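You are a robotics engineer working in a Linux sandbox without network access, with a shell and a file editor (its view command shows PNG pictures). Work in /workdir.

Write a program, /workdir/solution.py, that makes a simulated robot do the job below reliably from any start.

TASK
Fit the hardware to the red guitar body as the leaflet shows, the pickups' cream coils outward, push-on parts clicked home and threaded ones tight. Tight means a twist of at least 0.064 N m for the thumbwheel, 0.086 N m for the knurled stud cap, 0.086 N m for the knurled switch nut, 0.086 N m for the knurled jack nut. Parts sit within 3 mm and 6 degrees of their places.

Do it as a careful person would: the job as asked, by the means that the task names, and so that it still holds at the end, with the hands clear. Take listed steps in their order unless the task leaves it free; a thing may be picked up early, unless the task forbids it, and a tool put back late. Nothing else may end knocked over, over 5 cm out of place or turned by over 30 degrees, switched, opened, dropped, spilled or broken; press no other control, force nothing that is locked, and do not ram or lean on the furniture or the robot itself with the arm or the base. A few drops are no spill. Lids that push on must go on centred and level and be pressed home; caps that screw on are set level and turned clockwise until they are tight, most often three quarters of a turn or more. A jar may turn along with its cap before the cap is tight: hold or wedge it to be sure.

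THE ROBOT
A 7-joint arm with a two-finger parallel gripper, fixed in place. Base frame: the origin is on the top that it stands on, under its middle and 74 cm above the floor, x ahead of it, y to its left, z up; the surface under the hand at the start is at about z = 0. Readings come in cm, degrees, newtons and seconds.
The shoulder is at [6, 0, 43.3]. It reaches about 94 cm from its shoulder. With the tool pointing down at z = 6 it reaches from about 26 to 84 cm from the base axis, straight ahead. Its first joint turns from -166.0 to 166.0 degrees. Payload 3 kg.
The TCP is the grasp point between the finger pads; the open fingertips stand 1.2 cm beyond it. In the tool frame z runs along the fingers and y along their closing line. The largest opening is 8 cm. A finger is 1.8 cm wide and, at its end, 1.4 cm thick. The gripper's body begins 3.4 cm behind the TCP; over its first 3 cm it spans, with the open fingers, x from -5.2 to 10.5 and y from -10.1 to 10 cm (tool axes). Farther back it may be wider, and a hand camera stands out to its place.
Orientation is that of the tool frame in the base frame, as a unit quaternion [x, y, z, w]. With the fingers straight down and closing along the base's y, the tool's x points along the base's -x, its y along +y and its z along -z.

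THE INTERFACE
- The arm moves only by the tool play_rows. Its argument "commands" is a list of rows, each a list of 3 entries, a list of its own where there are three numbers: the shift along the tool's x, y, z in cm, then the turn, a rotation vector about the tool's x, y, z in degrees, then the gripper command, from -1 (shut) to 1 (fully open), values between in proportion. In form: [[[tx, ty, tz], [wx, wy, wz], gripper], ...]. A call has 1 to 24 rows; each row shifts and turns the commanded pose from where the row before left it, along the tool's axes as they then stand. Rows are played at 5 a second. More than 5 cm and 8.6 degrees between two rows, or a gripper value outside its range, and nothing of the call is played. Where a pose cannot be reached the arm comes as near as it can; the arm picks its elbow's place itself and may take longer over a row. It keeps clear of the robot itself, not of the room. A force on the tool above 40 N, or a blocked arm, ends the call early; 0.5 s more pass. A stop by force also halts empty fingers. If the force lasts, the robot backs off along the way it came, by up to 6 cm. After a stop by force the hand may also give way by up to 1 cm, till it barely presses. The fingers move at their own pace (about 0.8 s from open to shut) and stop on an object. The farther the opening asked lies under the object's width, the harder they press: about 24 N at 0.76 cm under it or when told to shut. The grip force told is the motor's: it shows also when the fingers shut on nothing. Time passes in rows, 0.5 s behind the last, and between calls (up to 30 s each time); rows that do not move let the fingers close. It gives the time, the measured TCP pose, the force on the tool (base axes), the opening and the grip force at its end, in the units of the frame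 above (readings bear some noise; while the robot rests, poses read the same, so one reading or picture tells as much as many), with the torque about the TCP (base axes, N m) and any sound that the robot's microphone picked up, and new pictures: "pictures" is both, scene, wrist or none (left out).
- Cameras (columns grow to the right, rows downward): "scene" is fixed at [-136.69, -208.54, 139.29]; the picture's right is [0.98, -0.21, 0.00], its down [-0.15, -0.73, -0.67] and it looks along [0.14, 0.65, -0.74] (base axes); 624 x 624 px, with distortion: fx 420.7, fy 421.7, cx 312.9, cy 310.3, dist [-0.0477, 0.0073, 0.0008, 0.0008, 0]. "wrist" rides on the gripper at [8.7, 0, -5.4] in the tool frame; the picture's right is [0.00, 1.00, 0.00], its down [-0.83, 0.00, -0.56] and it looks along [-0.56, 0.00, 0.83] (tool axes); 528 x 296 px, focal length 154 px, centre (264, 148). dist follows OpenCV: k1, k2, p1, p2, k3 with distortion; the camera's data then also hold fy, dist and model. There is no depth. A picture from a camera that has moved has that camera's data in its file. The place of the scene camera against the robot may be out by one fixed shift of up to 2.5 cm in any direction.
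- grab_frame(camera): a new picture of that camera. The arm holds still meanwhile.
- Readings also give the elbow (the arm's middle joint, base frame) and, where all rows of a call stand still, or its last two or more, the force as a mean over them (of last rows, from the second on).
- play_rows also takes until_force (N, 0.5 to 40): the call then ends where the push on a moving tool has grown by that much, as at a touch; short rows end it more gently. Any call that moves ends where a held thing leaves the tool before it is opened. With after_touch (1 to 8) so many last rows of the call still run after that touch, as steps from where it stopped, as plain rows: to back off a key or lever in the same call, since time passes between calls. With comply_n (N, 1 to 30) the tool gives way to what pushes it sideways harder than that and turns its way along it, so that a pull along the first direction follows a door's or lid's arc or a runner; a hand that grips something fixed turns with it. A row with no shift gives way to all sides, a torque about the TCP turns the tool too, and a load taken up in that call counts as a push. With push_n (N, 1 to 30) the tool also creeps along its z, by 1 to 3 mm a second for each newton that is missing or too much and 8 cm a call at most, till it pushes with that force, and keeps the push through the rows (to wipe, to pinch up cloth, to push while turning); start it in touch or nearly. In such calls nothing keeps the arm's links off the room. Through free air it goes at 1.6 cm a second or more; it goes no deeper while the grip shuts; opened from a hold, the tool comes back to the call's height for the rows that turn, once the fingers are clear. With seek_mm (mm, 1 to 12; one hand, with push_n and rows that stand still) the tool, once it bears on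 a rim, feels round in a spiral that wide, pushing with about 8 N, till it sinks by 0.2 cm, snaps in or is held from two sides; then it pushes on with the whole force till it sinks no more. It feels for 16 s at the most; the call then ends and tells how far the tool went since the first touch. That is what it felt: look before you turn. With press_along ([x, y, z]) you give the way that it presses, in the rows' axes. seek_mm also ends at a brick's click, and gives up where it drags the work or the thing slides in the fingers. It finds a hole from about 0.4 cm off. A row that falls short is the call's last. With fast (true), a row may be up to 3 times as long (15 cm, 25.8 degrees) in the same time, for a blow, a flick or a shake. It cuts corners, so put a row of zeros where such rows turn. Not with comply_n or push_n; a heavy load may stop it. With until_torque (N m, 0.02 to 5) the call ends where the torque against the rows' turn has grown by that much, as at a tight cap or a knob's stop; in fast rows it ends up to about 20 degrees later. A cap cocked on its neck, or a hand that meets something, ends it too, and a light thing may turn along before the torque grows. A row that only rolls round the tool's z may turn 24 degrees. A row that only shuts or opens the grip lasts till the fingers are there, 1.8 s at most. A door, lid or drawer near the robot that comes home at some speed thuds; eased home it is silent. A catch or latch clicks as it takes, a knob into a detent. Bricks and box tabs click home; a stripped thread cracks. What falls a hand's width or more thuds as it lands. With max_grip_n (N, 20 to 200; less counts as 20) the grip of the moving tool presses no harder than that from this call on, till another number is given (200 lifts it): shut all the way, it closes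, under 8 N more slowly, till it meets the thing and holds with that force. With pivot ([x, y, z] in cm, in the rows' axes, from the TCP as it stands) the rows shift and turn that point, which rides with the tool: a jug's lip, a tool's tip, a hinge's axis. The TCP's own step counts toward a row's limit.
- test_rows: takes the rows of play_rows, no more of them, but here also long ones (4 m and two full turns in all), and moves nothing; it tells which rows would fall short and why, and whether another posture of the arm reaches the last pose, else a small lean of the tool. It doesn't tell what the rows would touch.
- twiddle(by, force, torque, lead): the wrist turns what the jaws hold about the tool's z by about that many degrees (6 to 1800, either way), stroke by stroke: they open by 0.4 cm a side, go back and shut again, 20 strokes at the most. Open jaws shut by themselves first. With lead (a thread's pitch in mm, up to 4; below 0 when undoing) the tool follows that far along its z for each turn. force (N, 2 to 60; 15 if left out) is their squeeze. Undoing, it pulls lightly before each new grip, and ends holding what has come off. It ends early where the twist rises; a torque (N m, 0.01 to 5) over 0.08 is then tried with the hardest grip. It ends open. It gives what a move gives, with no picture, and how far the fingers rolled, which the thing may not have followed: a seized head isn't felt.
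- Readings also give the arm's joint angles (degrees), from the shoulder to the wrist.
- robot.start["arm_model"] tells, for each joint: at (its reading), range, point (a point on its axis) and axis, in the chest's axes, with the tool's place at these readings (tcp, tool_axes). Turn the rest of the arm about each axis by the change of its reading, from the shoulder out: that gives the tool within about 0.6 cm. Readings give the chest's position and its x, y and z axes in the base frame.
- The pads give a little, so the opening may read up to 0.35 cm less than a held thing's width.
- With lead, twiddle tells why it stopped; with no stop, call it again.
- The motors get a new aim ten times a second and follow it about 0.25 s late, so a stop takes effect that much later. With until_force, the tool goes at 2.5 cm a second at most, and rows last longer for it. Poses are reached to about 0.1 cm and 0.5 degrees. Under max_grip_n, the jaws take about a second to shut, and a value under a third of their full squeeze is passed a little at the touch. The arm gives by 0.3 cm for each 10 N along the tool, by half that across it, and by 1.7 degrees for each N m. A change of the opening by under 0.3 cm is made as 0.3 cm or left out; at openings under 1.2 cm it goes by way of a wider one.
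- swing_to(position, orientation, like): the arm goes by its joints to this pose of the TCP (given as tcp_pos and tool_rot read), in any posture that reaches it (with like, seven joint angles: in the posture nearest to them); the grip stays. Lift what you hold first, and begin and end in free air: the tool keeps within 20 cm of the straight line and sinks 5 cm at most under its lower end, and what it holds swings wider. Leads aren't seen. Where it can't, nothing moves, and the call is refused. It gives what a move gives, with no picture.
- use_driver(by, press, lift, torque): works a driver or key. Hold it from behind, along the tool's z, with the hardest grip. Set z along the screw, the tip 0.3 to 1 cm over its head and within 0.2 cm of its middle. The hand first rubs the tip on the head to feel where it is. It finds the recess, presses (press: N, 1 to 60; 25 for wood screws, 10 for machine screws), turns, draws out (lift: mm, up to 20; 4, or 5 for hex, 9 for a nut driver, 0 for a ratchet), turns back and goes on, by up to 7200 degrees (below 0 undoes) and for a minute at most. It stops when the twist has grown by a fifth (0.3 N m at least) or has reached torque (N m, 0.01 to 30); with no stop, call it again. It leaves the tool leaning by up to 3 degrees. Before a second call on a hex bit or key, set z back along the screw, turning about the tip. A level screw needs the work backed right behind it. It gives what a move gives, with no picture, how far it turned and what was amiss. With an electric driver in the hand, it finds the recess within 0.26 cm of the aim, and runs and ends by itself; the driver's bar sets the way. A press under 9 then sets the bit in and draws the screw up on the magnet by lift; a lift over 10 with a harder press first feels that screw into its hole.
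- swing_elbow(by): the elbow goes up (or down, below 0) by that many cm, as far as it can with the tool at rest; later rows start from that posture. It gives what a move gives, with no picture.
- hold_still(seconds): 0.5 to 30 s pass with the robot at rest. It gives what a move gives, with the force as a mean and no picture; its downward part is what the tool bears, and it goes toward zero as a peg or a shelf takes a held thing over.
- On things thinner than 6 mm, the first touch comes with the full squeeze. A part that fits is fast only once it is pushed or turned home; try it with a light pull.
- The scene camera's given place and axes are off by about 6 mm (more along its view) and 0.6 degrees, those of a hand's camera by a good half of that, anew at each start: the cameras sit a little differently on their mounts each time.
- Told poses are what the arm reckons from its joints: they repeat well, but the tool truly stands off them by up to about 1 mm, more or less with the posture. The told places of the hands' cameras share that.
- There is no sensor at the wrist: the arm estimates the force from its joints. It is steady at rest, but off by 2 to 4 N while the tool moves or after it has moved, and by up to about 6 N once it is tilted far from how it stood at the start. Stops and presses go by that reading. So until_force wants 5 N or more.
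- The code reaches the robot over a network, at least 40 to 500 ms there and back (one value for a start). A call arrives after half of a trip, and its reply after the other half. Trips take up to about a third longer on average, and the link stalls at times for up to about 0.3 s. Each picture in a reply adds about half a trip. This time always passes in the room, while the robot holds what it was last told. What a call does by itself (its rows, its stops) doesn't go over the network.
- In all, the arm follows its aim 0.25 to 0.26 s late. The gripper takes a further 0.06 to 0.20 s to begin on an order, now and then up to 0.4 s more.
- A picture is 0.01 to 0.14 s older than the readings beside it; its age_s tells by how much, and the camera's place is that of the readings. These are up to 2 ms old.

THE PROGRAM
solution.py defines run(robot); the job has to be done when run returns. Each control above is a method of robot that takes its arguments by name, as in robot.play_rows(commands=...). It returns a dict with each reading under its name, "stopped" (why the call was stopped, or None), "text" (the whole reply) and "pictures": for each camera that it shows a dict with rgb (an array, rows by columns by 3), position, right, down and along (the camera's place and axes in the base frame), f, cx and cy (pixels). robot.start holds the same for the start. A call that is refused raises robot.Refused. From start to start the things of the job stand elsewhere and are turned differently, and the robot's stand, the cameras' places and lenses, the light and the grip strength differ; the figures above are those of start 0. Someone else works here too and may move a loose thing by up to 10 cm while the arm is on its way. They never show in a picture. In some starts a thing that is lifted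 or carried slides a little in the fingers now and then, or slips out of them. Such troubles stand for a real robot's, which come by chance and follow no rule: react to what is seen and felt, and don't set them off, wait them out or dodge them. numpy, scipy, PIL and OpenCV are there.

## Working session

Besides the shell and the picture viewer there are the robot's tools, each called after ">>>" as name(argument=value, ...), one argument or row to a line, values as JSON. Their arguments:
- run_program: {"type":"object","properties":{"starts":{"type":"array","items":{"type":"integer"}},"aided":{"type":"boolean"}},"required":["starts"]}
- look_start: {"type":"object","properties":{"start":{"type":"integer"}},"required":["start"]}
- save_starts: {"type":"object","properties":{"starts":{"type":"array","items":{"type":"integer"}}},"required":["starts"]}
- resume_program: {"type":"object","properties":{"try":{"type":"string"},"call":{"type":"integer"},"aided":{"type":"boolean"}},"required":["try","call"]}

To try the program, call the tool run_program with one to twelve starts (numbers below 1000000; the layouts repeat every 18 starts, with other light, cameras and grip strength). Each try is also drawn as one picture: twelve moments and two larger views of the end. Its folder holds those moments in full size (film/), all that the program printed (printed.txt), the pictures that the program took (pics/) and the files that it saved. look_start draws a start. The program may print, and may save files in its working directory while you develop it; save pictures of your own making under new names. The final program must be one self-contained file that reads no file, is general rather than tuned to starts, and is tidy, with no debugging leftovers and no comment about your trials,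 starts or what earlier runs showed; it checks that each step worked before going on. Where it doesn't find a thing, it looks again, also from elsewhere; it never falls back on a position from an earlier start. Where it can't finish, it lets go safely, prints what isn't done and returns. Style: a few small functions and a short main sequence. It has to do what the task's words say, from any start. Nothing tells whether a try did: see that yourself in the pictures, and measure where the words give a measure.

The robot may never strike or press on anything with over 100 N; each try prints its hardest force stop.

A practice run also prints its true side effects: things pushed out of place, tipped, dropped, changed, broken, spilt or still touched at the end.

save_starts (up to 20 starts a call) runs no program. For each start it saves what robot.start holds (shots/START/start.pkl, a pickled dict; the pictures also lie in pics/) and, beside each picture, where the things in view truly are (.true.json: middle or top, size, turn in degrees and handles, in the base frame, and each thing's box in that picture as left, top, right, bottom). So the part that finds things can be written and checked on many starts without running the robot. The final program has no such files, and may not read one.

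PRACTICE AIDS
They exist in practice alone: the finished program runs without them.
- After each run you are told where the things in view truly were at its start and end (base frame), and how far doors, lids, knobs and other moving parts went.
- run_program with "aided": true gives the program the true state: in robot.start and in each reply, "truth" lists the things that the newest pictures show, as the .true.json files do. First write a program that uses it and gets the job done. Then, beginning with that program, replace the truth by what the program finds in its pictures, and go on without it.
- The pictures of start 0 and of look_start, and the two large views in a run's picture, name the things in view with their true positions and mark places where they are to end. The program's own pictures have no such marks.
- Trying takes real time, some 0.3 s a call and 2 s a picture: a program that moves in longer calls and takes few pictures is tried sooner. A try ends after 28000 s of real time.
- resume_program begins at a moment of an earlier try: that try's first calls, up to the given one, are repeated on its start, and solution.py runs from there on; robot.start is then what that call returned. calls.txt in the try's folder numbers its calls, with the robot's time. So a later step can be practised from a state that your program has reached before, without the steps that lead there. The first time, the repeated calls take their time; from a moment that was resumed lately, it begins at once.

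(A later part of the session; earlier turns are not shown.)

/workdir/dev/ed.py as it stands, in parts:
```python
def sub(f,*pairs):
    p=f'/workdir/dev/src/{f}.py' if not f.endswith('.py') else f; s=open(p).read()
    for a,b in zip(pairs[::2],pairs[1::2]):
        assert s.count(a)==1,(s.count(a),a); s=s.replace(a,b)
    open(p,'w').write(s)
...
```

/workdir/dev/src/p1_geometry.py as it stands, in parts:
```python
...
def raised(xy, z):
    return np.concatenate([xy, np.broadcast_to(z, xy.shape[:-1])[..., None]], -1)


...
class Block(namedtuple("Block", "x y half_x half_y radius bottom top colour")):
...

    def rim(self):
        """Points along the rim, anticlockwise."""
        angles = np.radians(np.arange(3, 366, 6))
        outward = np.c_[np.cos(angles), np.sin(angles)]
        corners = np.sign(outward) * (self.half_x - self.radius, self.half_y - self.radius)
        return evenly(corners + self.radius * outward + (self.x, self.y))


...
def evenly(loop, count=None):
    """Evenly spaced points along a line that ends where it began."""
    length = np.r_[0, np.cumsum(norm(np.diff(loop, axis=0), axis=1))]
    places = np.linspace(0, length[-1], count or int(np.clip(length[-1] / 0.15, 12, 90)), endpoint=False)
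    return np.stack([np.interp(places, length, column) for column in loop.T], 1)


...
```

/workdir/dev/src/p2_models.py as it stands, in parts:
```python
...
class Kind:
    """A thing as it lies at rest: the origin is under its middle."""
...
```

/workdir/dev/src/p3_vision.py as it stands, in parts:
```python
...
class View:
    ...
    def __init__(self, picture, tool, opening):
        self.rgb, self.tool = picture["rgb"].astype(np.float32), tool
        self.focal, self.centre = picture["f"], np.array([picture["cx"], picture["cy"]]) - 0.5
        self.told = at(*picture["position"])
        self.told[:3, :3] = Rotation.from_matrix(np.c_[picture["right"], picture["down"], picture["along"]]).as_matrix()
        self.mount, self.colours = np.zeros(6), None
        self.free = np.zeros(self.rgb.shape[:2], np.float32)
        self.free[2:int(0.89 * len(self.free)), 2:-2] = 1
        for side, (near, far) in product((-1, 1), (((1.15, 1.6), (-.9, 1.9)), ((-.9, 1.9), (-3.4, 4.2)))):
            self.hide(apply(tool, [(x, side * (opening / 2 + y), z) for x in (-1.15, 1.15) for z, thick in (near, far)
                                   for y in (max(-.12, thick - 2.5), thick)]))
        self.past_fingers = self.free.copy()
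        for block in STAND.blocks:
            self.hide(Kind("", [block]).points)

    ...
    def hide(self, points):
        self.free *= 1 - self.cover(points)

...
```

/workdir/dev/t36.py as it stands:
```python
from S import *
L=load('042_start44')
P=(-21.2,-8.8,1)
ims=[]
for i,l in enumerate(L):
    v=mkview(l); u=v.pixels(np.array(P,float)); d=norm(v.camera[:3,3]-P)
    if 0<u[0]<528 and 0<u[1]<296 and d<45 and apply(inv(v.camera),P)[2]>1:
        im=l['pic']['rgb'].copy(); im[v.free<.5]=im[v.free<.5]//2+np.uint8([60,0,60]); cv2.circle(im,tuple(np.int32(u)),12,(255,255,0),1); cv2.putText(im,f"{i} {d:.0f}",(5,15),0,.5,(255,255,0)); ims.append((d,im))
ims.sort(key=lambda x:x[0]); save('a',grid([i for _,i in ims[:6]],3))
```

View /workdir/pics/a.png

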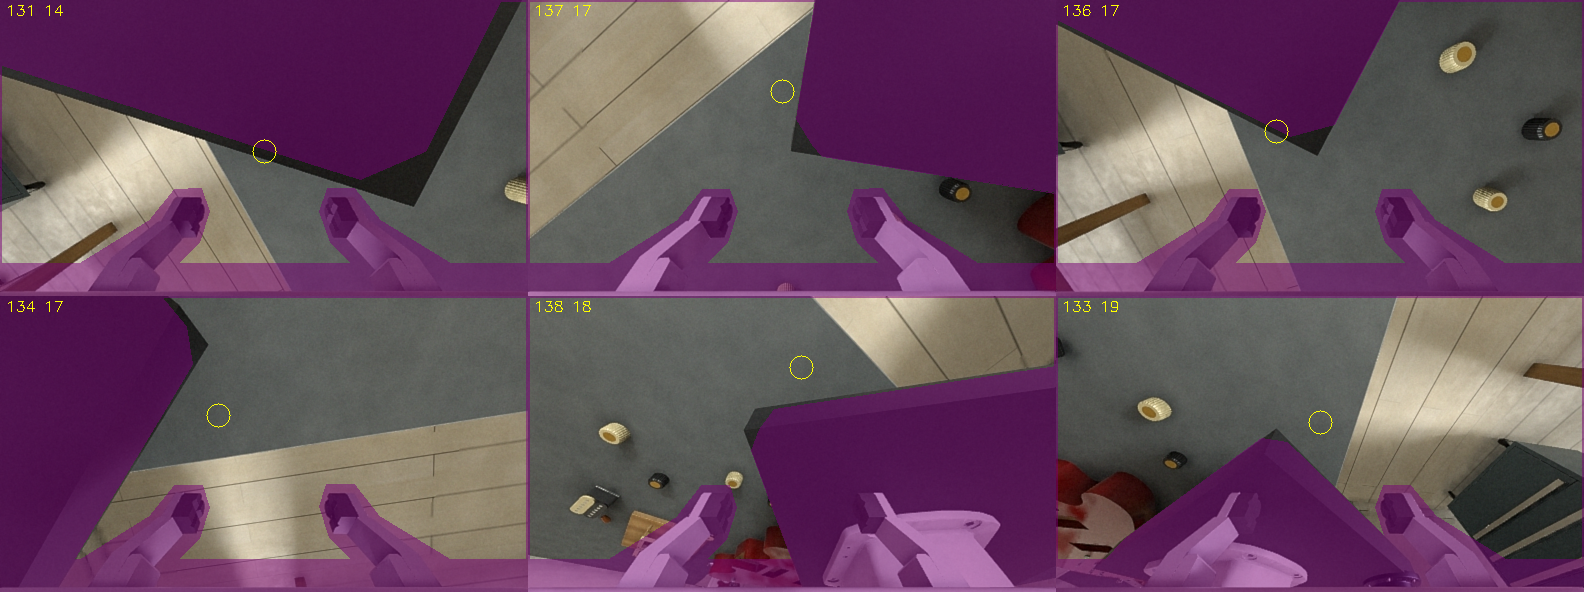

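```bash
cd /workdir/dev; cp -r src src_c10; cat > e.py <<'E'
from ed import *
sub('p1_geometry.py','''    def rim(self):
        """Points along the rim, anticlockwise."""''','''    def rim(self, count=None):
        """Points along the rim, anticlockwise."""''',
'''        return evenly(corners + self.radius * outward + (self.x, self.y))
''','''        return evenly(corners + self.radius * outward + (self.x, self.y), count)

    def hull(self, margin):
        """Closely set points on the upper and lower edges, a margin farther out."""
        rim = self._replace(half_x=self.half_x + margin, half_y=self.half_y + margin).rim(400)
        return np.vstack([raised(rim, self.bottom), raised(rim, self.top)])
''')
sub('p3_vision.py','''            self.hide(Kind("", [block]).points)''','''            self.hide(block.hull(.3))''')
E
cat ed.py; python e.py && python t36.py && python build.py
```

```text
def sub(f,*pairs):
    p=f'/workdir/dev/src/{f}.py' if not f.endswith('.py') else f; s=open(p).read()
    for a,b in zip(pairs[::2],pairs[1::2]):
        assert s.count(a)==1,(s.count(a),a); s=s.replace(a,b)
    open(p,'w').write(s)
def cut(f,a,b,new):
    p=f'/workdir/dev/src/{f}.py'; s=open(p).read(); i=s.index(a); j=s.index(b,i) if b else len(s)
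    open(p,'w').write(s[:i]+new+s[j:])Traceback (most recent call last):
  File "/workdir/dev/e.py", line 2, in <module>
    sub('p1_geometry.py','''    def rim(self):
    ~~~^^^^^^^^^^^^^^^^^^^^^^^^^^^^^^^^^^^^^^^
            """Points along the rim, anticlockwise."""''','''    def rim(self, count=None):
            ^^^^^^^^^^^^^^^^^^^^^^^^^^^^^^^^^^^^^^^^^^^^^^^^^^^^^^^^^^^^^^^^^^^^^^^^^^^^^^^
    ...<7 lines>...
            return np.vstack([raised(rim, self.bottom), raised(rim, self.top)])
            ^^^^^^^^^^^^^^^^^^^^^^^^^^^^^^^^^^^^^^^^^^^^^^^^^^^^^^^^^^^^^^^^^^^
    ''')
    ^^^^
  File "/workdir/dev/ed.py", line 2, in sub
    p=f'/workdir/dev/src/{f}.py' if not f.endswith('.py') else f; s=open(p).read()
                                                                    ~~~~^^^
FileNotFoundError: [Errno 2] No such file or directory: 'p1_geometry.py'
```

View /workdir/pics/a.png

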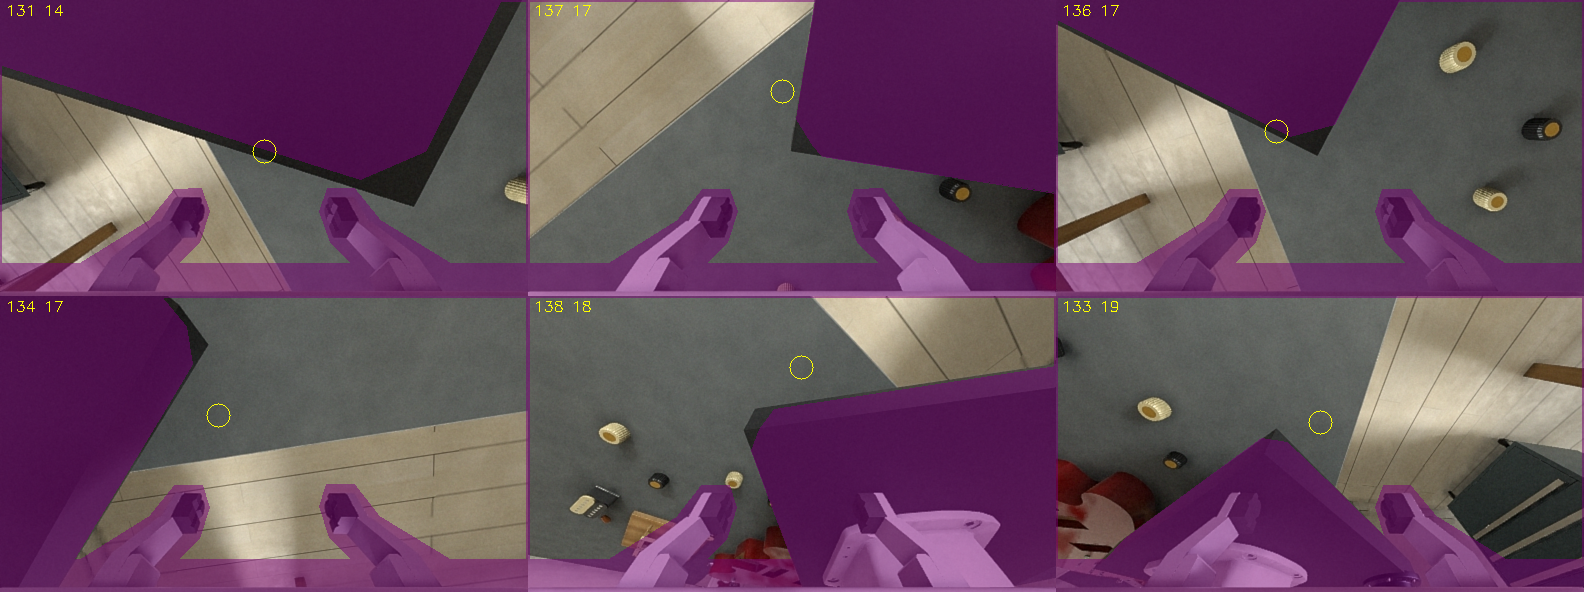

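```bash
cd /workdir/dev; sed -i "s/p1_geometry.py/p1_geometry/; s/p3_vision.py/p3_vision/" e.py; python e.py && python t36.py && python build.py
```

```text
1704 lines
```

View /workdir/pics/a.png

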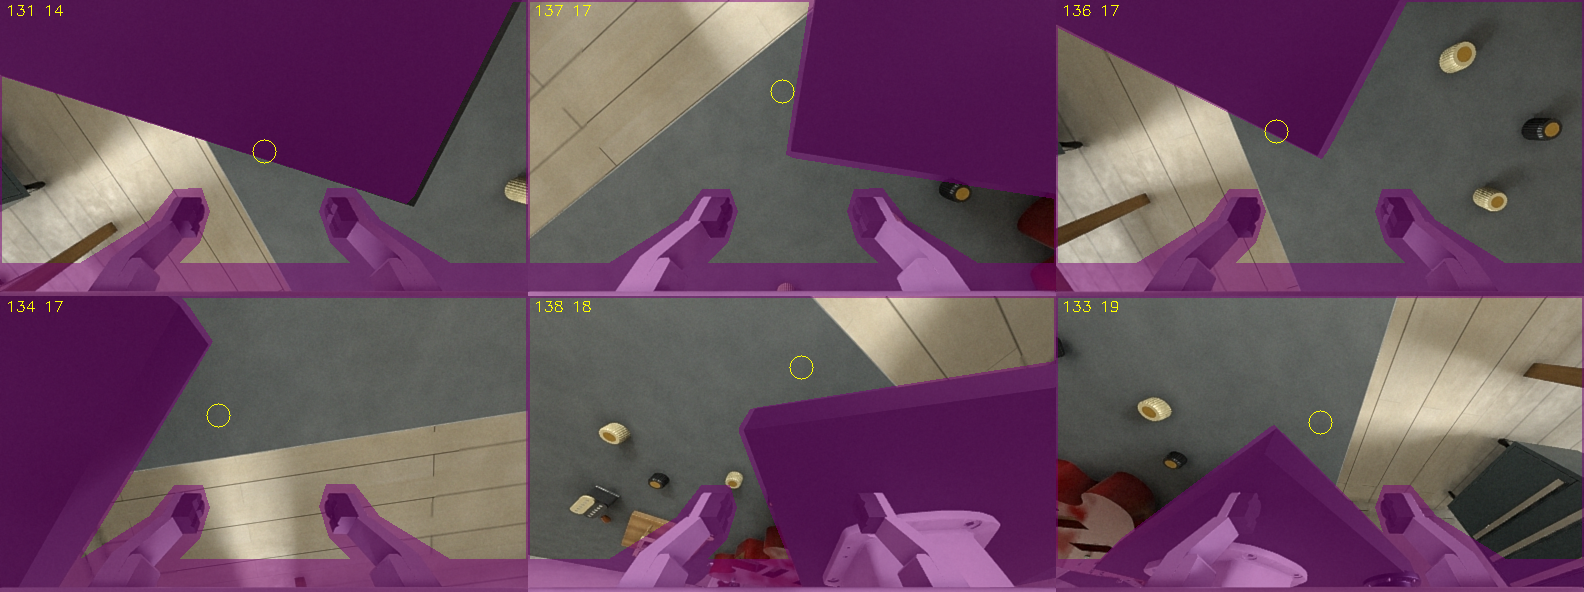

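>>> run_program(
  starts=[56,57,58,59,60,61,62,63,64,65,66,67],
  aided=true,
)

```text
start 56: the program ran to its end; ended at 2138 s after 1068 calls; force stops 2, the hardest at 40 N; side effects: none; picture: runs/043_start56/film.png
truly, at the start (base frame, cm): guitar body middle [30.7, 10.5, 3.2], turned -90.0 degrees; pickup middle [36.0, -40.4, 1.2], turned 64.0 degrees; pickup middle [53.9, -18.3, 1.2], turned 176.0 degrees; tailpiece middle [36.8, 60.8, 0.7], turned 21.0 degrees; saddle bridge middle [6.4, 33.3, 0.7], turned 23.0 degrees; control plate middle [39.2, 45.0, 1.8], turned -90.0 degrees; switch disc middle [33.2, 48.5, 1.8], turned -90.0 degrees; jack plate middle [33.2, 40.5, 1.8], turned -90.0 degrees; pickup ring middle [37.6, -23.5, 2.1], turned 0.0 degrees; pickup ring middle [43.5, -23.5, 2.1], turned 0.0 degrees; thumbwheel middle [27.7, 50.0, 1.9], turned -90.0 degrees; knurled stud cap middle [13.9, 50.5, 0.6], turned -68.0 degrees; thumbwheel middle [27.7, 45.0, 1.9], turned -90.0 degrees; knurled stud cap middle [47.8, 44.9, 0.6], turned 101.0 degrees; tone knob middle [26.4, -16.8, 0.7], turned -176.0 degrees; volume knob middle [19.1, -42.9, 0.7], turned -102.0 degrees
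truly, at the end (base frame, cm): guitar body middle [30.7, 10.4, 3.2], turned -90.0 degrees; pickup middle [30.7, 12.0, 4.1], turned 91.0 degrees; pickup middle [30.7, 1.8, 4.1], turned -90.0 degrees; tailpiece middle [30.6, 21.0, 5.3], turned 180.0 degrees; saddle bridge middle [30.7, 16.3, 5.8], turned 0.0 degrees; control plate middle [19.9, 19.1, 4.3], turned -82.0 degrees; switch disc middle [40.8, -4.6, 4.3], turned 134.0 degrees; jack plate middle [37.3, 27.2, 4.3], turned -90.0 degrees; pickup ring middle [30.8, 1.8, 4.6], turned 90.0 degrees; pickup ring middle [30.7, 12.0, 4.6], turned 91.0 degrees; knurled stud cap middle [26.6, 21.0, 6.0], turned -42.0 degrees; knurled stud cap middle [34.8, 21.0, 6.0], turned 144.0 degrees; volume knob middle [20.8, 13.2, 5.3], turned -28.0 degrees; tone knob middle [19.1, 25.1, 5.3], turned -161.0 degrees; volume knob middle [19.6, 21.1, 5.3], turned 152.0 degrees; tone knob middle [20.2, 17.2, 5.3], turned -119.0 degrees
All the hardware is fitted.

start 57: the program ran to its end; ended at 2270 s after 1065 calls; force stops 0; side effects: none; picture: runs/043_start57/film.png
truly, at the start (base frame, cm): guitar body middle [29.8, -0.1, 3.2], turned -93.0 degrees; pickup middle [-1.7, -28.6, 1.2], turned 41.0 degrees; pickup middle [23.5, -36.2, 1.2], turned 91.0 degrees; control plate middle [50.5, 37.0, 1.8], turned -91.0 degrees; switch disc middle [44.6, 40.7, 1.8], turned -91.0 degrees; jack plate middle [44.4, 32.7, 1.8], turned -91.0 degrees; pickup ring middle [37.6, -33.5, 2.1], turned 0.0 degrees; pickup ring middle [43.5, -33.5, 2.1], turned 0.0 degrees; thumbwheel middle [39.1, 42.3, 1.9], turned -91.0 degrees; thumbwheel middle [39.0, 37.3, 1.9], turned -91.0 degrees; knurled jack nut middle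 [38.9, 32.3, 2.0], turned -91.0 degrees; leaflet middle [59.3, -9.5, 13.3], turned -88.0 degrees; parts board middle [45.0, 37.2, 1.1], turned -91.0 degrees
truly, at the end (base frame, cm): guitar body middle [30.1, -0.2, 3.2], turned -94.0 degrees; pickup middle [-1.7, -28.6, 1.2], turned 41.0 degrees; pickup middle [23.5, -36.2, 1.2], turned 91.0 degrees; tailpiece middle [30.8, 10.4, 5.2], turned -4.0 degrees; saddle bridge middle [25.6, 26.8, 0.7], turned -6.0 degrees; control plate middle [50.5, 37.0, 1.8], turned -91.0 degrees; switch disc middle [44.6, 40.7, 1.8], turned -91.0 degrees; jack plate middle [44.4, 32.7, 1.8], turned -91.0 degrees; pickup ring middle [37.6, -33.5, 2.1], turned 0.0 degrees; pickup ring middle [43.5, -33.5, 2.1], turned 0.0 degrees; thumbwheel middle [34.2, 5.5, 4.9], turned -20.0 degrees; knurled stud cap middle [27.4, 10.6, 6.9], turned -21.0 degrees; thumbwheel middle [26.8, 6.0, 4.9], turned -20.0 degrees; knurled stud cap middle [34.9, 10.1, 6.2], turned 115.0 degrees; volume knob middle [23.1, -29.6, 0.7], turned -30.0 degrees; tone knob middle [10.0, -45.5, 0.7], turned 80.0 degrees
At the tailpiece: the tailpiece slipped out of the fingers.
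At the tailpiece: the tailpiece does not go onto its seat.
At the stud cap: something is in the way of the fingers.
At the stud cap: the stud cap is not in sight.
At the stud cap: the stud cap is not in sight.
At the stud cap: the stud cap is not in sight.
At the stud cap: the stud cap is not where it was.
At the stud cap: the stud cap is not where it was.
Not fitted: stud cap, bridge, pickup, pickup, pickup ring, pickup ring, switch disc, switch nut, switch tip, jack plate, jack nut, control plate, cream knob, black knob, cream knob, black knob.

start 58: the program ran to its end; ended at 3000 s after 1437 calls; force stops 1, the hardest at 40 N; side effects: none; picture: runs/043_start58/film.png
truly, at the start (base frame, cm): guitar body middle [30.1, 7.3, 3.2], turned -85.0 degrees; pickup middle [6.6, -36.0, 1.2], turned -71.0 degrees; pickup middle [31.8, -47.6, 1.2], turned -179.0 degrees; control plate middle [47.2, 40.3, 1.8], turned -103.0 degrees; switch disc middle [42.1, 45.1, 1.8], turned -103.0 degrees; jack plate middle [40.3, 37.3, 1.8], turned -103.0 degrees; pickup ring middle [38.0, -32.1, 2.1], turned 19.0 degrees; pickup ring middle [43.6, -30.1, 2.1], turned 19.0 degrees; thumbwheel middle [37.1, 47.8, 1.9], turned -103.0 degrees; knurled stud cap middle [19.4, 37.1, 0.6], turned -131.0 degrees; thumbwheel middle [36.0, 43.0, 1.9], turned -103.0 degrees; knurled stud cap middle [17.8, 32.9, 0.6], turned 24.0 degrees; knurled jack nut middle [34.8, 38.1, 2.0], turned -103.0 degrees; parts board middle [41.8, 41.6, 1.1], turned -103.0 degrees
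truly, at the end (base frame, cm): guitar body middle [29.8, 8.3, 3.2], turned -98.0 degrees; pickup middle [28.6, -0.3, 4.1], turned -98.0 degrees; pickup middle [30.1, 9.9, 4.1], turned 82.0 degrees; tailpiece middle [31.4, 18.8, 5.3], turned -8.0 degrees; saddle bridge middle [30.7, 14.2, 5.8], turned 172.0 degrees; control plate middle [20.5, 18.5, 4.3], turned 89.0 degrees; jack plate middle [38.8, 23.9, 4.3], turned -99.0 degrees; pickup ring middle [28.6, -0.3, 4.6], turned 82.0 degrees; pickup ring middle [30.1, 9.8, 4.6], turned 82.0 degrees; knurled stud cap middle [35.5, 18.1, 6.0], turned 87.0 degrees; knurled stud cap middle [27.3, 19.3, 6.0], turned -16.0 degrees; volume knob middle [20.5, 20.5, 5.3], turned -47.0 degrees; tone knob middle [20.4, 16.5, 5.3], turned 32.0 degrees; volume knob middle [20.4, 12.5, 5.3], turned 88.0 degrees; tone knob middle [20.5, 24.5, 5.3], turned 65.0 degrees; knurled jack nut middle [38.8, 23.9, 4.7], turned -138.0 degrees
At the pickup ring: the pickup ring slipped out of the fingers.
At the pickup ring: the pickup ring slipped out of the fingers.
At the pickup ring: the pickup ring slipped out of the fingers.
All the hardware is fitted.

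start 59: the program ran to its end; ended at 2847 s after 1326 calls; force stops 1, the hardest at 40 N; side effects: none; picture: runs/043_start59/film.png
truly, at the start (base frame, cm): guitar body middle [30.1, 2.3, 3.2], turned -87.0 degrees; pickup middle [57.6, -35.3, 1.2], turned 57.0 degrees; pickup middle [22.7, -35.4, 1.2], turned 136.0 degrees; control plate middle [45.7, 40.0, 1.8], turned -91.0 degrees; switch disc middle [39.7, 43.6, 1.8], turned -91.0 degrees; jack plate middle [39.6, 35.6, 1.8], turned -91.0 degrees; pickup ring middle [37.8, -33.3, 2.1], turned 1.0 degrees; pickup ring middle [43.7, -33.2, 2.1], turned 1.0 degrees; thumbwheel middle [34.2, 45.2, 1.9], turned -91.0 degrees; thumbwheel middle [34.2, 40.2, 1.9], turned -91.0 degrees; knurled jack nut middle [34.1, 35.2, 2.0], turned -91.0 degrees; leaflet middle [59.7, -5.8, 13.3], turned -90.0 degrees
truly, at the end (base frame, cm): guitar body middle [28.8, 4.5, 3.2], turned -112.0 degrees; pickup middle [25.5, -3.5, 4.1], turned -112.0 degrees; pickup middle [29.4, 5.9, 4.1], turned 67.0 degrees; tailpiece middle [32.8, 14.3, 5.3], turned -22.0 degrees; saddle bridge middle [31.1, 10.0, 5.8], turned 158.0 degrees; control plate middle [22.1, 16.7, 4.3], turned -104.0 degrees; jack plate middle [41.2, 17.5, 4.3], turned -113.0 degrees; pickup ring middle [25.6, -3.5, 4.6], turned 68.0 degrees; pickup ring middle [29.4, 5.9, 4.6], turned 68.0 degrees; knurled stud cap middle [29.0, 15.8, 6.0], turned 172.0 degrees; thumbwheel middle [27.7, 11.4, 4.9], turned -38.0 degrees; knurled stud cap middle [36.6, 12.7, 6.0], turned -106.0 degrees; volume knob middle [20.7, 10.9, 5.3], turned 145.0 degrees; tone knob middle [23.6, 22.5, 5.3], turned -103.0 degrees; volume knob middle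 [22.6, 18.6, 5.3], turned -128.0 degrees; tone knob middle [21.6, 14.7, 5.3], turned 53.0 degrees
At the switch tip: the switch tip does not go onto its seat.
At the black knob: the black knob slipped out of the fingers.
All the hardware is fitted.

start 60: the program ran to its end; ended at 2534 s after 1165 calls; force stops 0; side effects: none; picture: runs/043_start60/film.png
truly, at the start (base frame, cm): guitar body middle [32.3, -8.4, 3.2], turned -91.0 degrees; pickup middle [20.8, -36.4, 1.2], turned -92.0 degrees; pickup middle [22.3, -48.1, 1.2], turned -111.0 degrees; control plate middle [52.1, 25.6, 1.8], turned -90.0 degrees; switch disc middle [46.1, 29.1, 1.8], turned -90.0 degrees; jack plate middle [46.1, 21.1, 1.8], turned -90.0 degrees; pickup ring middle [43.4, -45.2, 2.1], turned 5.0 degrees; pickup ring middle [49.3, -44.7, 2.1], turned 5.0 degrees; thumbwheel middle [40.6, 30.6, 1.9], turned -90.0 degrees; thumbwheel middle [40.6, 25.6, 1.9], turned -90.0 degrees; knurled switch nut middle [37.2, -41.8, 2.0], turned -85.0 degrees; switch tip middle [41.2, -54.5, 0.5], turned -3.0 degrees; knurled jack nut middle [40.6, 20.6, 2.0], turned -90.0 degrees; leaflet middle [60.6, -8.8, 13.3], turned -90.0 degrees; parts board middle [46.6, 25.6, 1.1], turned -90.0 degrees
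truly, at the end (base frame, cm): guitar body middle [29.9, -10.1, 3.2], turned -115.0 degrees; pickup middle [26.2, -17.9, 4.1], turned -115.0 degrees; pickup middle [30.5, -8.7, 4.1], turned 65.0 degrees; tailpiece middle [34.4, -0.6, 5.3], turned -25.0 degrees; saddle bridge middle [32.4, -4.8, 5.8], turned -25.0 degrees; control plate middle [23.8, 2.4, 4.3], turned -107.0 degrees; jack plate middle [42.9, 2.2, 4.3], turned 155.0 degrees; pickup ring middle [26.2, -17.9, 4.6], turned 65.0 degrees; pickup ring middle [30.5, -8.7, 4.6], turned -115.0 degrees; knurled stud cap middle [38.1, -2.3, 6.0], turned 3.0 degrees; thumbwheel middle [29.1, -3.2, 4.9], turned 92.0 degrees; knurled stud cap middle [30.7, 1.2, 6.0], turned 42.0 degrees; volume knob middle [22.1, -3.3, 5.3], turned -12.0 degrees; tone knob middle [25.6, 8.1, 5.3], turned 86.0 degrees; volume knob middle [24.4, 4.3, 5.3], turned -111.0 degrees; tone knob middle [23.2, 0.5, 5.3], turned -70.0 degrees
All the hardware is fitted.

start 61: the program ran to its end; ended at 2169 s after 1064 calls; force stops 0; side effects: none; picture: runs/043_start61/film.png
truly, at the start (base frame, cm): guitar body middle [37.7, -7.5, 3.2], turned -135.0 degrees; pickup middle [7.2, -46.9, 1.2], turned -155.0 degrees; pickup middle [-1.0, -24.0, 1.2], turned -127.0 degrees; tailpiece middle [49.9, 26.0, 0.7], turned 128.0 degrees; saddle bridge middle [63.5, 27.3, 0.7], turned -22.0 degrees; control plate middle [76.1, 1.4, 1.8], turned -157.0 degrees; switch disc middle [77.0, 8.3, 1.8], turned -157.0 degrees; jack plate middle [69.7, 5.2, 1.8], turned -157.0 degrees; pickup ring middle [24.5, -45.2, 2.1], turned -40.0 degrees; pickup ring middle [29.0, -49.0, 2.1], turned -40.0 degrees; knurled stud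 cap middle [66.0, 19.7, 0.6], turned 123.0 degrees; knurled stud cap middle [40.3, 28.2, 0.6], turned 109.0 degrees; volume knob middle [4.3, -16.5, 0.7], turned -172.0 degrees; tone knob middle [-9.8, -22.4, 0.7], turned -145.0 degrees; volume knob middle [6.3, -30.9, 0.7], turned -84.0 degrees; tone knob middle [1.7, -40.7, 0.7], turned -176.0 degrees
truly, at the end (base frame, cm): guitar body middle [37.6, -7.4, 3.2], turned -135.0 degrees; pickup middle [38.8, -6.2, 4.1], turned 45.0 degrees; pickup middle [31.6, -13.5, 4.1], turned -135.0 degrees; tailpiece middle [45.1, 0.1, 5.3], turned -45.0 degrees; saddle bridge middle [41.8, -3.1, 5.8], turned 136.0 degrees; control plate middle [36.1, 6.4, 4.3], turned 53.0 degrees; switch disc middle [34.2, -25.2, 4.3], turned 158.0 degrees; jack plate middle [54.1, -0.2, 4.3], turned -135.0 degrees; pickup ring middle [31.6, -13.6, 4.6], turned 45.0 degrees; pickup ring middle [38.8, -6.3, 4.6], turned 45.0 degrees; knurled stud cap middle [48.0, -2.8, 6.0], turned 77.0 degrees; knurled stud cap middle [42.2, 3.0, 6.0], turned 104.0 degrees; volume knob middle [32.6, 1.6, 5.3], turned -67.0 degrees; tone knob middle [34.9, 4.8, 5.3], turned -70.0 degrees; volume knob middle [37.3, 8.0, 5.3], turned 141.0 degrees; tone knob middle [39.7, 11.2, 5.3], turned -11.0 degrees
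All the hardware is fitted.

start 62: the program ran to its end; ended at 2297 s after 1201 calls; force stops 1, the hardest at 40 N; side effects: none; picture: runs/043_start62/film.png
truly, at the start (base frame, cm): guitar body middle [30.2, -15.2, 3.2], turned -137.0 degrees; pickup middle [5.8, -33.2, 1.2], turned -45.0 degrees; pickup middle [-5.0, -47.8, 1.2], turned -153.0 degrees; tailpiece middle [45.5, 15.0, 0.7], turned 83.0 degrees; saddle bridge middle [62.1, 24.1, 0.7], turned -73.0 degrees; control plate middle [62.9, 1.4, 1.8], turned -135.0 degrees; switch disc middle [61.2, 8.1, 1.8], turned -135.0 degrees; jack plate middle [55.5, 2.5, 1.8], turned -135.0 degrees; pickup ring middle [11.0, -45.2, 2.1], turned -47.0 degrees; pickup ring middle [15.0, -49.5, 2.1], turned -47.0 degrees; thumbwheel middle [58.3, 13.1, 1.9], turned -135.0 degrees; knurled stud cap middle [44.1, 22.6, 0.6], turned -19.0 degrees; thumbwheel middle [54.8, 9.5, 1.9], turned -135.0 degrees; knurled jack nut middle [51.3, 6.0, 2.0], turned -135.0 degrees; parts board middle [59.0, 5.3, 1.1], turned -135.0 degrees; leaflet middle [53.2, -34.3, 13.3], turned -136.0 degrees
truly, at the end (base frame, cm): guitar body middle [30.1, -15.2, 3.2], turned -137.0 degrees; pickup middle [23.9, -21.1, 4.1], turned -137.0 degrees; pickup middle [31.3, -14.2, 4.1], turned 43.0 degrees; tailpiece middle [37.9, -8.1, 5.3], turned -47.0 degrees; saddle bridge middle [34.6, -10.9, 5.7], turned 133.0 degrees; control plate middle [29.2, -1.4, 4.3], turned 51.0 degrees; jack plate middle [46.9, -8.7, 4.3], turned -138.0 degrees; pickup ring middle [23.8, -21.1, 4.6], turned 43.0 degrees; pickup ring middle [31.3, -14.2, 4.6], turned 43.0 degrees; thumbwheel middle [37.0, -13.9, 4.9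], turned 88.0 degrees; knurled stud cap middle [35.1, -5.0, 6.0], turned -171.0 degrees; thumbwheel middle [32.0, -8.5, 4.9], turned 103.0 degrees; knurled stud cap middle [40.6, -11.0, 6.0], turned 162.0 degrees; volume knob middle [25.4, -6.0, 5.3], turned -40.0 degrees; tone knob middle [27.9, -2.9, 5.3], turned 13.0 degrees; volume knob middle [30.4, 0.2, 5.3], turned -46.0 degrees
At the bridge: the bridge slipped out of the fingers.
All the hardware is fitted.

start 63: the program ran to its end; ended at 2425 s after 1070 calls; force stops 0; side effects: none; picture: runs/043_start63/film.png
truly, at the start (base frame, cm): guitar body middle [31.0, 18.4, 3.2], turned -92.0 degrees; pickup middle [17.2, -10.8, 1.2], turned -95.0 degrees; pickup middle [23.5, -18.3, 1.2], turned -87.0 degrees; tailpiece middle [17.6, 49.0, 0.7], turned 18.0 degrees; saddle bridge middle [8.9, 61.8, 0.7], turned 75.0 degrees; control plate middle [44.2, 57.1, 1.8], turned -64.0 degrees; switch disc middle [37.2, 57.6, 1.8], turned -64.0 degrees; jack plate middle [40.8, 50.4, 1.8], turned -64.0 degrees; pickup ring middle [37.2, -21.1, 2.1], turned 1.0 degrees; pickup ring middle [43.1, -21.1, 2.1], turned 1.0 degrees; knurled stud cap middle [6.9, 54.5, 0.6], turned 66.0 degrees; knurled stud cap middle [14.2, 66.5, 0.6], turned -154.0 degrees; tone knob middle [26.7, -8.3, 0.7], turned -114.0 degrees; volume knob middle [30.7, -33.7, 0.7], turned -147.0 degrees; knurled switch nut middle [31.4, -17.2, 2.0], turned -89.0 degrees; switch tip middle [20.9, -28.2, 0.5], turned -108.0 degrees
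truly, at the end (base frame, cm): guitar body middle [30.9, 18.2, 3.2], turned -92.0 degrees; pickup middle [30.6, 9.5, 4.1], turned -92.0 degrees; pickup middle [30.9, 19.8, 4.1], turned 88.0 degrees; tailpiece middle [31.3, 28.8, 5.3], turned -2.0 degrees; saddle bridge middle [31.0, 24.2, 5.8], turned 178.0 degrees; control plate middle [20.4, 27.3, 4.3], turned 96.0 degrees; jack plate middle [38.0, 34.8, 4.3], turned -93.0 degrees; pickup ring middle [30.6, 9.6, 4.6], turned 87.0 degrees; pickup ring middle [30.9, 19.7, 4.6], turned 87.0 degrees; knurled stud cap middle [35.3, 28.6, 6.0], turned 21.0 degrees; knurled stud cap middle [27.1, 28.9, 6.0], turned -133.0 degrees; volume knob middle [21.0, 21.3, 5.3], turned -153.0 degrees; tone knob middle [20.6, 25.3, 5.3], turned -176.0 degrees; volume knob middle [20.2, 29.3, 5.3], turned 91.0 degrees; tone knob middle [19.7, 33.3, 5.3], turned -1.0 degrees; knurled jack nut middle [38.0, 34.7, 4.7], turned -93.0 degrees
All the hardware is fitted.

start 64: the program ran to its end; ended at 2116 s after 1048 calls; force stops 3, the hardest at 40 N; side effects: none; picture: runs/043_start64/film.png
truly, at the start (base frame, cm): guitar body middle [31.0, 11.0, 3.2], turned -90.0 degrees; pickup middle [30.7, -17.6, 1.2], turned -171.0 degrees; pickup middle [16.3, -40.8, 1.2], turned 38.0 degrees; tailpiece middle [19.9, 40.9, 0.7], turned 124.0 degrees; saddle bridge middle [13.4, 53.3, 0.7], turned 61.0 degrees; control plate middle [41.2, 42.9, 1.8], turned -89.0 degrees; switch disc middle [35.1, 46.2, 1.8], turned -89.0 degrees; jack plate middle [35.3, 38.2, 1.8], turned -89.0 degrees; pickup ring middle [43.0, -26.7, 2.1], turned 1.0 degrees; pickup ring middle [48.9, -26.6, 2.1], turned 1.0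 degrees; thumbwheel middle [29.6, 47.6, 1.9], turned -89.0 degrees; thumbwheel middle [29.7, 42.6, 1.9], turned -89.0 degrees; volume knob middle [20.5, -14.6, 0.7], turned -23.0 degrees; tone knob middle [14.2, -18.9, 0.7], turned -139.0 degrees; tone knob middle [28.0, -30.5, 0.7], turned 55.0 degrees; knurled switch nut middle [37.1, -22.8, 2.0], turned -89.0 degrees
truly, at the end (base frame, cm): guitar body middle [30.9, 10.9, 3.2], turned -90.0 degrees; pickup middle [30.9, 2.3, 4.1], turned -90.0 degrees; pickup middle [31.0, 12.5, 4.1], turned 90.0 degrees; tailpiece middle [31.0, 21.5, 5.3], turned -180.0 degrees; saddle bridge middle [31.0, 16.9, 5.8], turned 180.0 degrees; control plate middle [20.2, 19.6, 4.3], turned -82.0 degrees; jack plate middle [37.6, 27.6, 4.3], turned -91.0 degrees; pickup ring middle [31.0, 2.2, 4.6], turned 90.0 degrees; pickup ring middle [31.0, 12.4, 4.6], turned 90.0 degrees; knurled stud cap middle [35.1, 21.4, 6.0], turned 155.0 degrees; thumbwheel middle [27.3, 16.8, 4.9], turned -13.0 degrees; knurled stud cap middle [26.9, 21.4, 6.0], turned 90.0 degrees; volume knob middle [21.0, 13.7, 5.3], turned 97.0 degrees; tone knob middle [20.4, 17.7, 5.3], turned -5.0 degrees; volume knob middle [19.9, 21.6, 5.3], turned 118.0 degrees; tone knob middle [19.3, 25.6, 5.3], turned -81.0 degrees
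All the hardware is fitted.

start 65: the program ran to its end; ended at 2072 s after 1014 calls; force stops 3, the hardest at 40 N; side effects: none; picture: runs/043_start65/film.png
truly, at the start (base frame, cm): guitar body middle [33.2, 15.8, 3.2], turned -91.0 degrees; pickup middle [24.2, -23.5, 1.2], turned -140.0 degrees; pickup middle [38.5, -32.4, 1.2], turned 46.0 degrees; tailpiece middle [12.5, 56.4, 0.7], turned -179.0 degrees; saddle bridge middle [22.3, 62.3, 0.7], turned -164.0 degrees; control plate middle [44.7, 53.8, 1.8], turned -102.0 degrees; switch disc middle [39.5, 58.4, 1.8], turned -102.0 degrees; jack plate middle [37.9, 50.6, 1.8], turned -102.0 degrees; pickup ring middle [45.3, -16.7, 2.1], turned -4.0 degrees; pickup ring middle [51.2, -17.2, 2.1], turned -4.0 degrees; thumbwheel middle [34.4, 61.1, 1.9], turned -102.0 degrees; thumbwheel middle [33.4, 56.2, 1.9], turned -102.0 degrees; volume knob middle [19.6, -9.8, 0.7], turned -27.0 degrees; tone knob middle [7.0, -32.2, 0.7], turned -61.0 degrees; volume knob middle [28.8, -35.8, 0.7], turned -165.0 degrees; tone knob middle [5.2, -19.7, 0.7], turned -42.0 degrees
truly, at the end (base frame, cm): guitar body middle [33.2, 15.7, 3.2], turned -91.0 degrees; pickup middle [33.0, 7.1, 4.1], turned -91.0 degrees; pickup middle [33.2, 17.3, 4.1], turned 89.0 degrees; tailpiece middle [33.4, 26.3, 5.3], turned 179.0 degrees; saddle bridge middle [33.3, 21.6, 5.8], turned 179.0 degrees; control plate middle [22.6, 24.7, 4.3], turned 97.0 degrees; switch disc middle [42.9, 0.5, 4.3], turned -179.0 degrees; jack plate middle [40.2, 32.3, 4.3], turned -93.0 degrees; pickup ring middle [33.0, 7.0, 4.6], turned 89.0 degrees; pickup ring middle [33.2, 17.2, 4.6], turned 89.0 degrees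; thumbwheel middle [29.6, 21.7, 4.9], turned -44.0 degrees; knurled stud cap middle [37.5, 26.2, 6.0], turned 131.0 degrees; knurled stud cap middle [29.3, 26.3, 6.0], turned -139.0 degrees; volume knob middle [23.3, 18.7, 5.3], turned 15.0 degrees; tone knob middle [21.9, 30.6, 5.3], turned -60.0 degrees; volume knob middle [22.4, 26.6, 5.3], turned 90.0 degrees
All the hardware is fitted.

start 66: the program ran to its end; ended at 2207 s after 1093 calls; force stops 0; side effects: none; picture: runs/043_start66/film.png
truly, at the start (base frame, cm): guitar body middle [32.4, 12.7, 3.2], turned -94.0 degrees; pickup middle [25.0, -24.5, 1.2], turned -88.0 degrees; pickup middle [20.2, -38.3, 1.2], turned 177.0 degrees; tailpiece middle [6.8, 32.7, 0.7], turned 46.0 degrees; saddle bridge middle [21.9, 53.2, 0.7], turned 13.0 degrees; control plate middle [43.3, 50.1, 1.8], turned -79.0 degrees; switch disc middle [36.8, 52.4, 1.8], turned -79.0 degrees; jack plate middle [38.4, 44.5, 1.8], turned -79.0 degrees; pickup ring middle [43.4, -23.4, 2.1], turned -12.0 degrees; pickup ring middle [49.1, -24.6, 2.1], turned -12.0 degrees; thumbwheel middle [31.1, 52.7, 1.9], turned -79.0 degrees; knurled stud cap middle [15.1, 45.2, 0.6], turned -165.0 degrees; thumbwheel middle [32.1, 47.8, 1.9], turned -79.0 degrees; knurled stud cap middle [13.6, 38.1, 0.6], turned -133.0 degrees; volume knob middle [26.1, -18.5, 0.7], turned 174.0 degrees; tone knob middle [6.4, -25.0, 0.7], turned 14.0 degrees
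truly, at the end (base frame, cm): guitar body middle [32.4, 12.6, 3.2], turned -94.0 degrees; pickup middle [31.7, 4.0, 4.1], turned -94.0 degrees; pickup middle [32.5, 14.2, 4.1], turned 86.0 degrees; tailpiece middle [33.2, 23.1, 5.3], turned -4.0 degrees; saddle bridge middle [32.9, 18.5, 5.8], turned -4.0 degrees; control plate middle [22.3, 22.1, 4.3], turned 94.0 degrees; switch disc middle [41.2, -3.1, 4.3], turned 140.0 degrees; jack plate middle [40.3, 28.8, 4.3], turned -95.0 degrees; pickup ring middle [31.8, 4.0, 4.6], turned 86.0 degrees; pickup ring middle [32.5, 14.1, 4.6], turned 86.0 degrees; knurled stud cap middle [37.3, 22.8, 6.0], turned 148.0 degrees; thumbwheel middle [29.2, 18.8, 4.9], turned -8.0 degrees; knurled stud cap middle [29.1, 23.4, 6.0], turned -109.0 degrees; volume knob middle [22.7, 16.1, 5.3], turned 65.0 degrees; tone knob middle [21.9, 28.1, 5.3], turned 27.0 degrees; volume knob middle [22.2, 24.1, 5.3], turned 156.0 degrees
All the hardware is fitted.

start 67: the program ran to its end; ended at 2274 s after 1072 calls; force stops 2, the hardest at 40 N; side effects: none; picture: runs/043_start67/film.png
truly, at the start (base frame, cm): guitar body middle [31.2, 11.9, 3.2], turned -90.0 degrees; pickup middle [17.6, -26.7, 1.2], turned -71.0 degrees; pickup middle [29.2, -37.9, 1.2], turned -155.0 degrees; tailpiece middle [19.8, 44.2, 0.7], turned -101.0 degrees; control plate middle [40.7, 49.9, 1.8], turned -98.0 degrees; switch disc middle [35.3, 54.2, 1.8], turned -98.0 degrees; jack plate middle [34.1, 46.3, 1.8], turned -98.0 degrees; pickup ring middle [35.7, -20.9, 2.1], turned -3.0 degrees; pickup ring middle [41.6, -21.2, 2.1], turned -3.0 degrees; thumbwheel middle [30.0, 56.5, 1.9], turned -98.0 degrees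; thumbwheel middle [29.3, 51.5, 1.9], turned -98.0 degrees; knurled stud cap middle [39.9, 37.4, 0.6], turned -15.0 degrees; tone knob middle [22.3, -18.7, 0.7], turned -164.0 degrees; knurled switch nut middle [30.1, -16.6, 2.0], turned -93.0 degrees; switch tip middle [32.9, -30.8, 0.5], turned -159.0 degrees; knurled jack nut middle [28.6, 46.6, 2.0], turned -98.0 degrees
truly, at the end (base frame, cm): guitar body middle [31.1, 11.8, 3.2], turned -91.0 degrees; pickup middle [31.0, 3.2, 4.1], turned -91.0 degrees; pickup middle [31.1, 13.5, 4.1], turned 89.0 degrees; tailpiece middle [31.2, 22.5, 5.3], turned 0.0 degrees; saddle bridge middle [31.2, 17.8, 5.8], turned -1.0 degrees; control plate middle [20.4, 20.7, 4.3], turned 97.0 degrees; jack plate middle [37.9, 28.5, 4.3], turned -91.0 degrees; pickup ring middle [31.0, 3.2, 4.6], turned 89.0 degrees; pickup ring middle [31.1, 13.4, 4.6], turned 89.0 degrees; knurled stud cap middle [27.1, 22.5, 6.0], turned 148.0 degrees; thumbwheel middle [27.5, 17.9, 4.9], turned -38.0 degrees; knurled stud cap middle [35.3, 22.4, 6.0], turned 16.0 degrees; volume knob middle [21.2, 14.8, 5.3], turned -51.0 degrees; tone knob middle [20.7, 18.8, 5.3], turned 68.0 degrees; volume knob middle [20.2, 22.7, 5.3], turned -130.0 degrees; tone knob middle [19.6, 26.7, 5.3], turned 149.0 degrees
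All the hardware is fitted.
```

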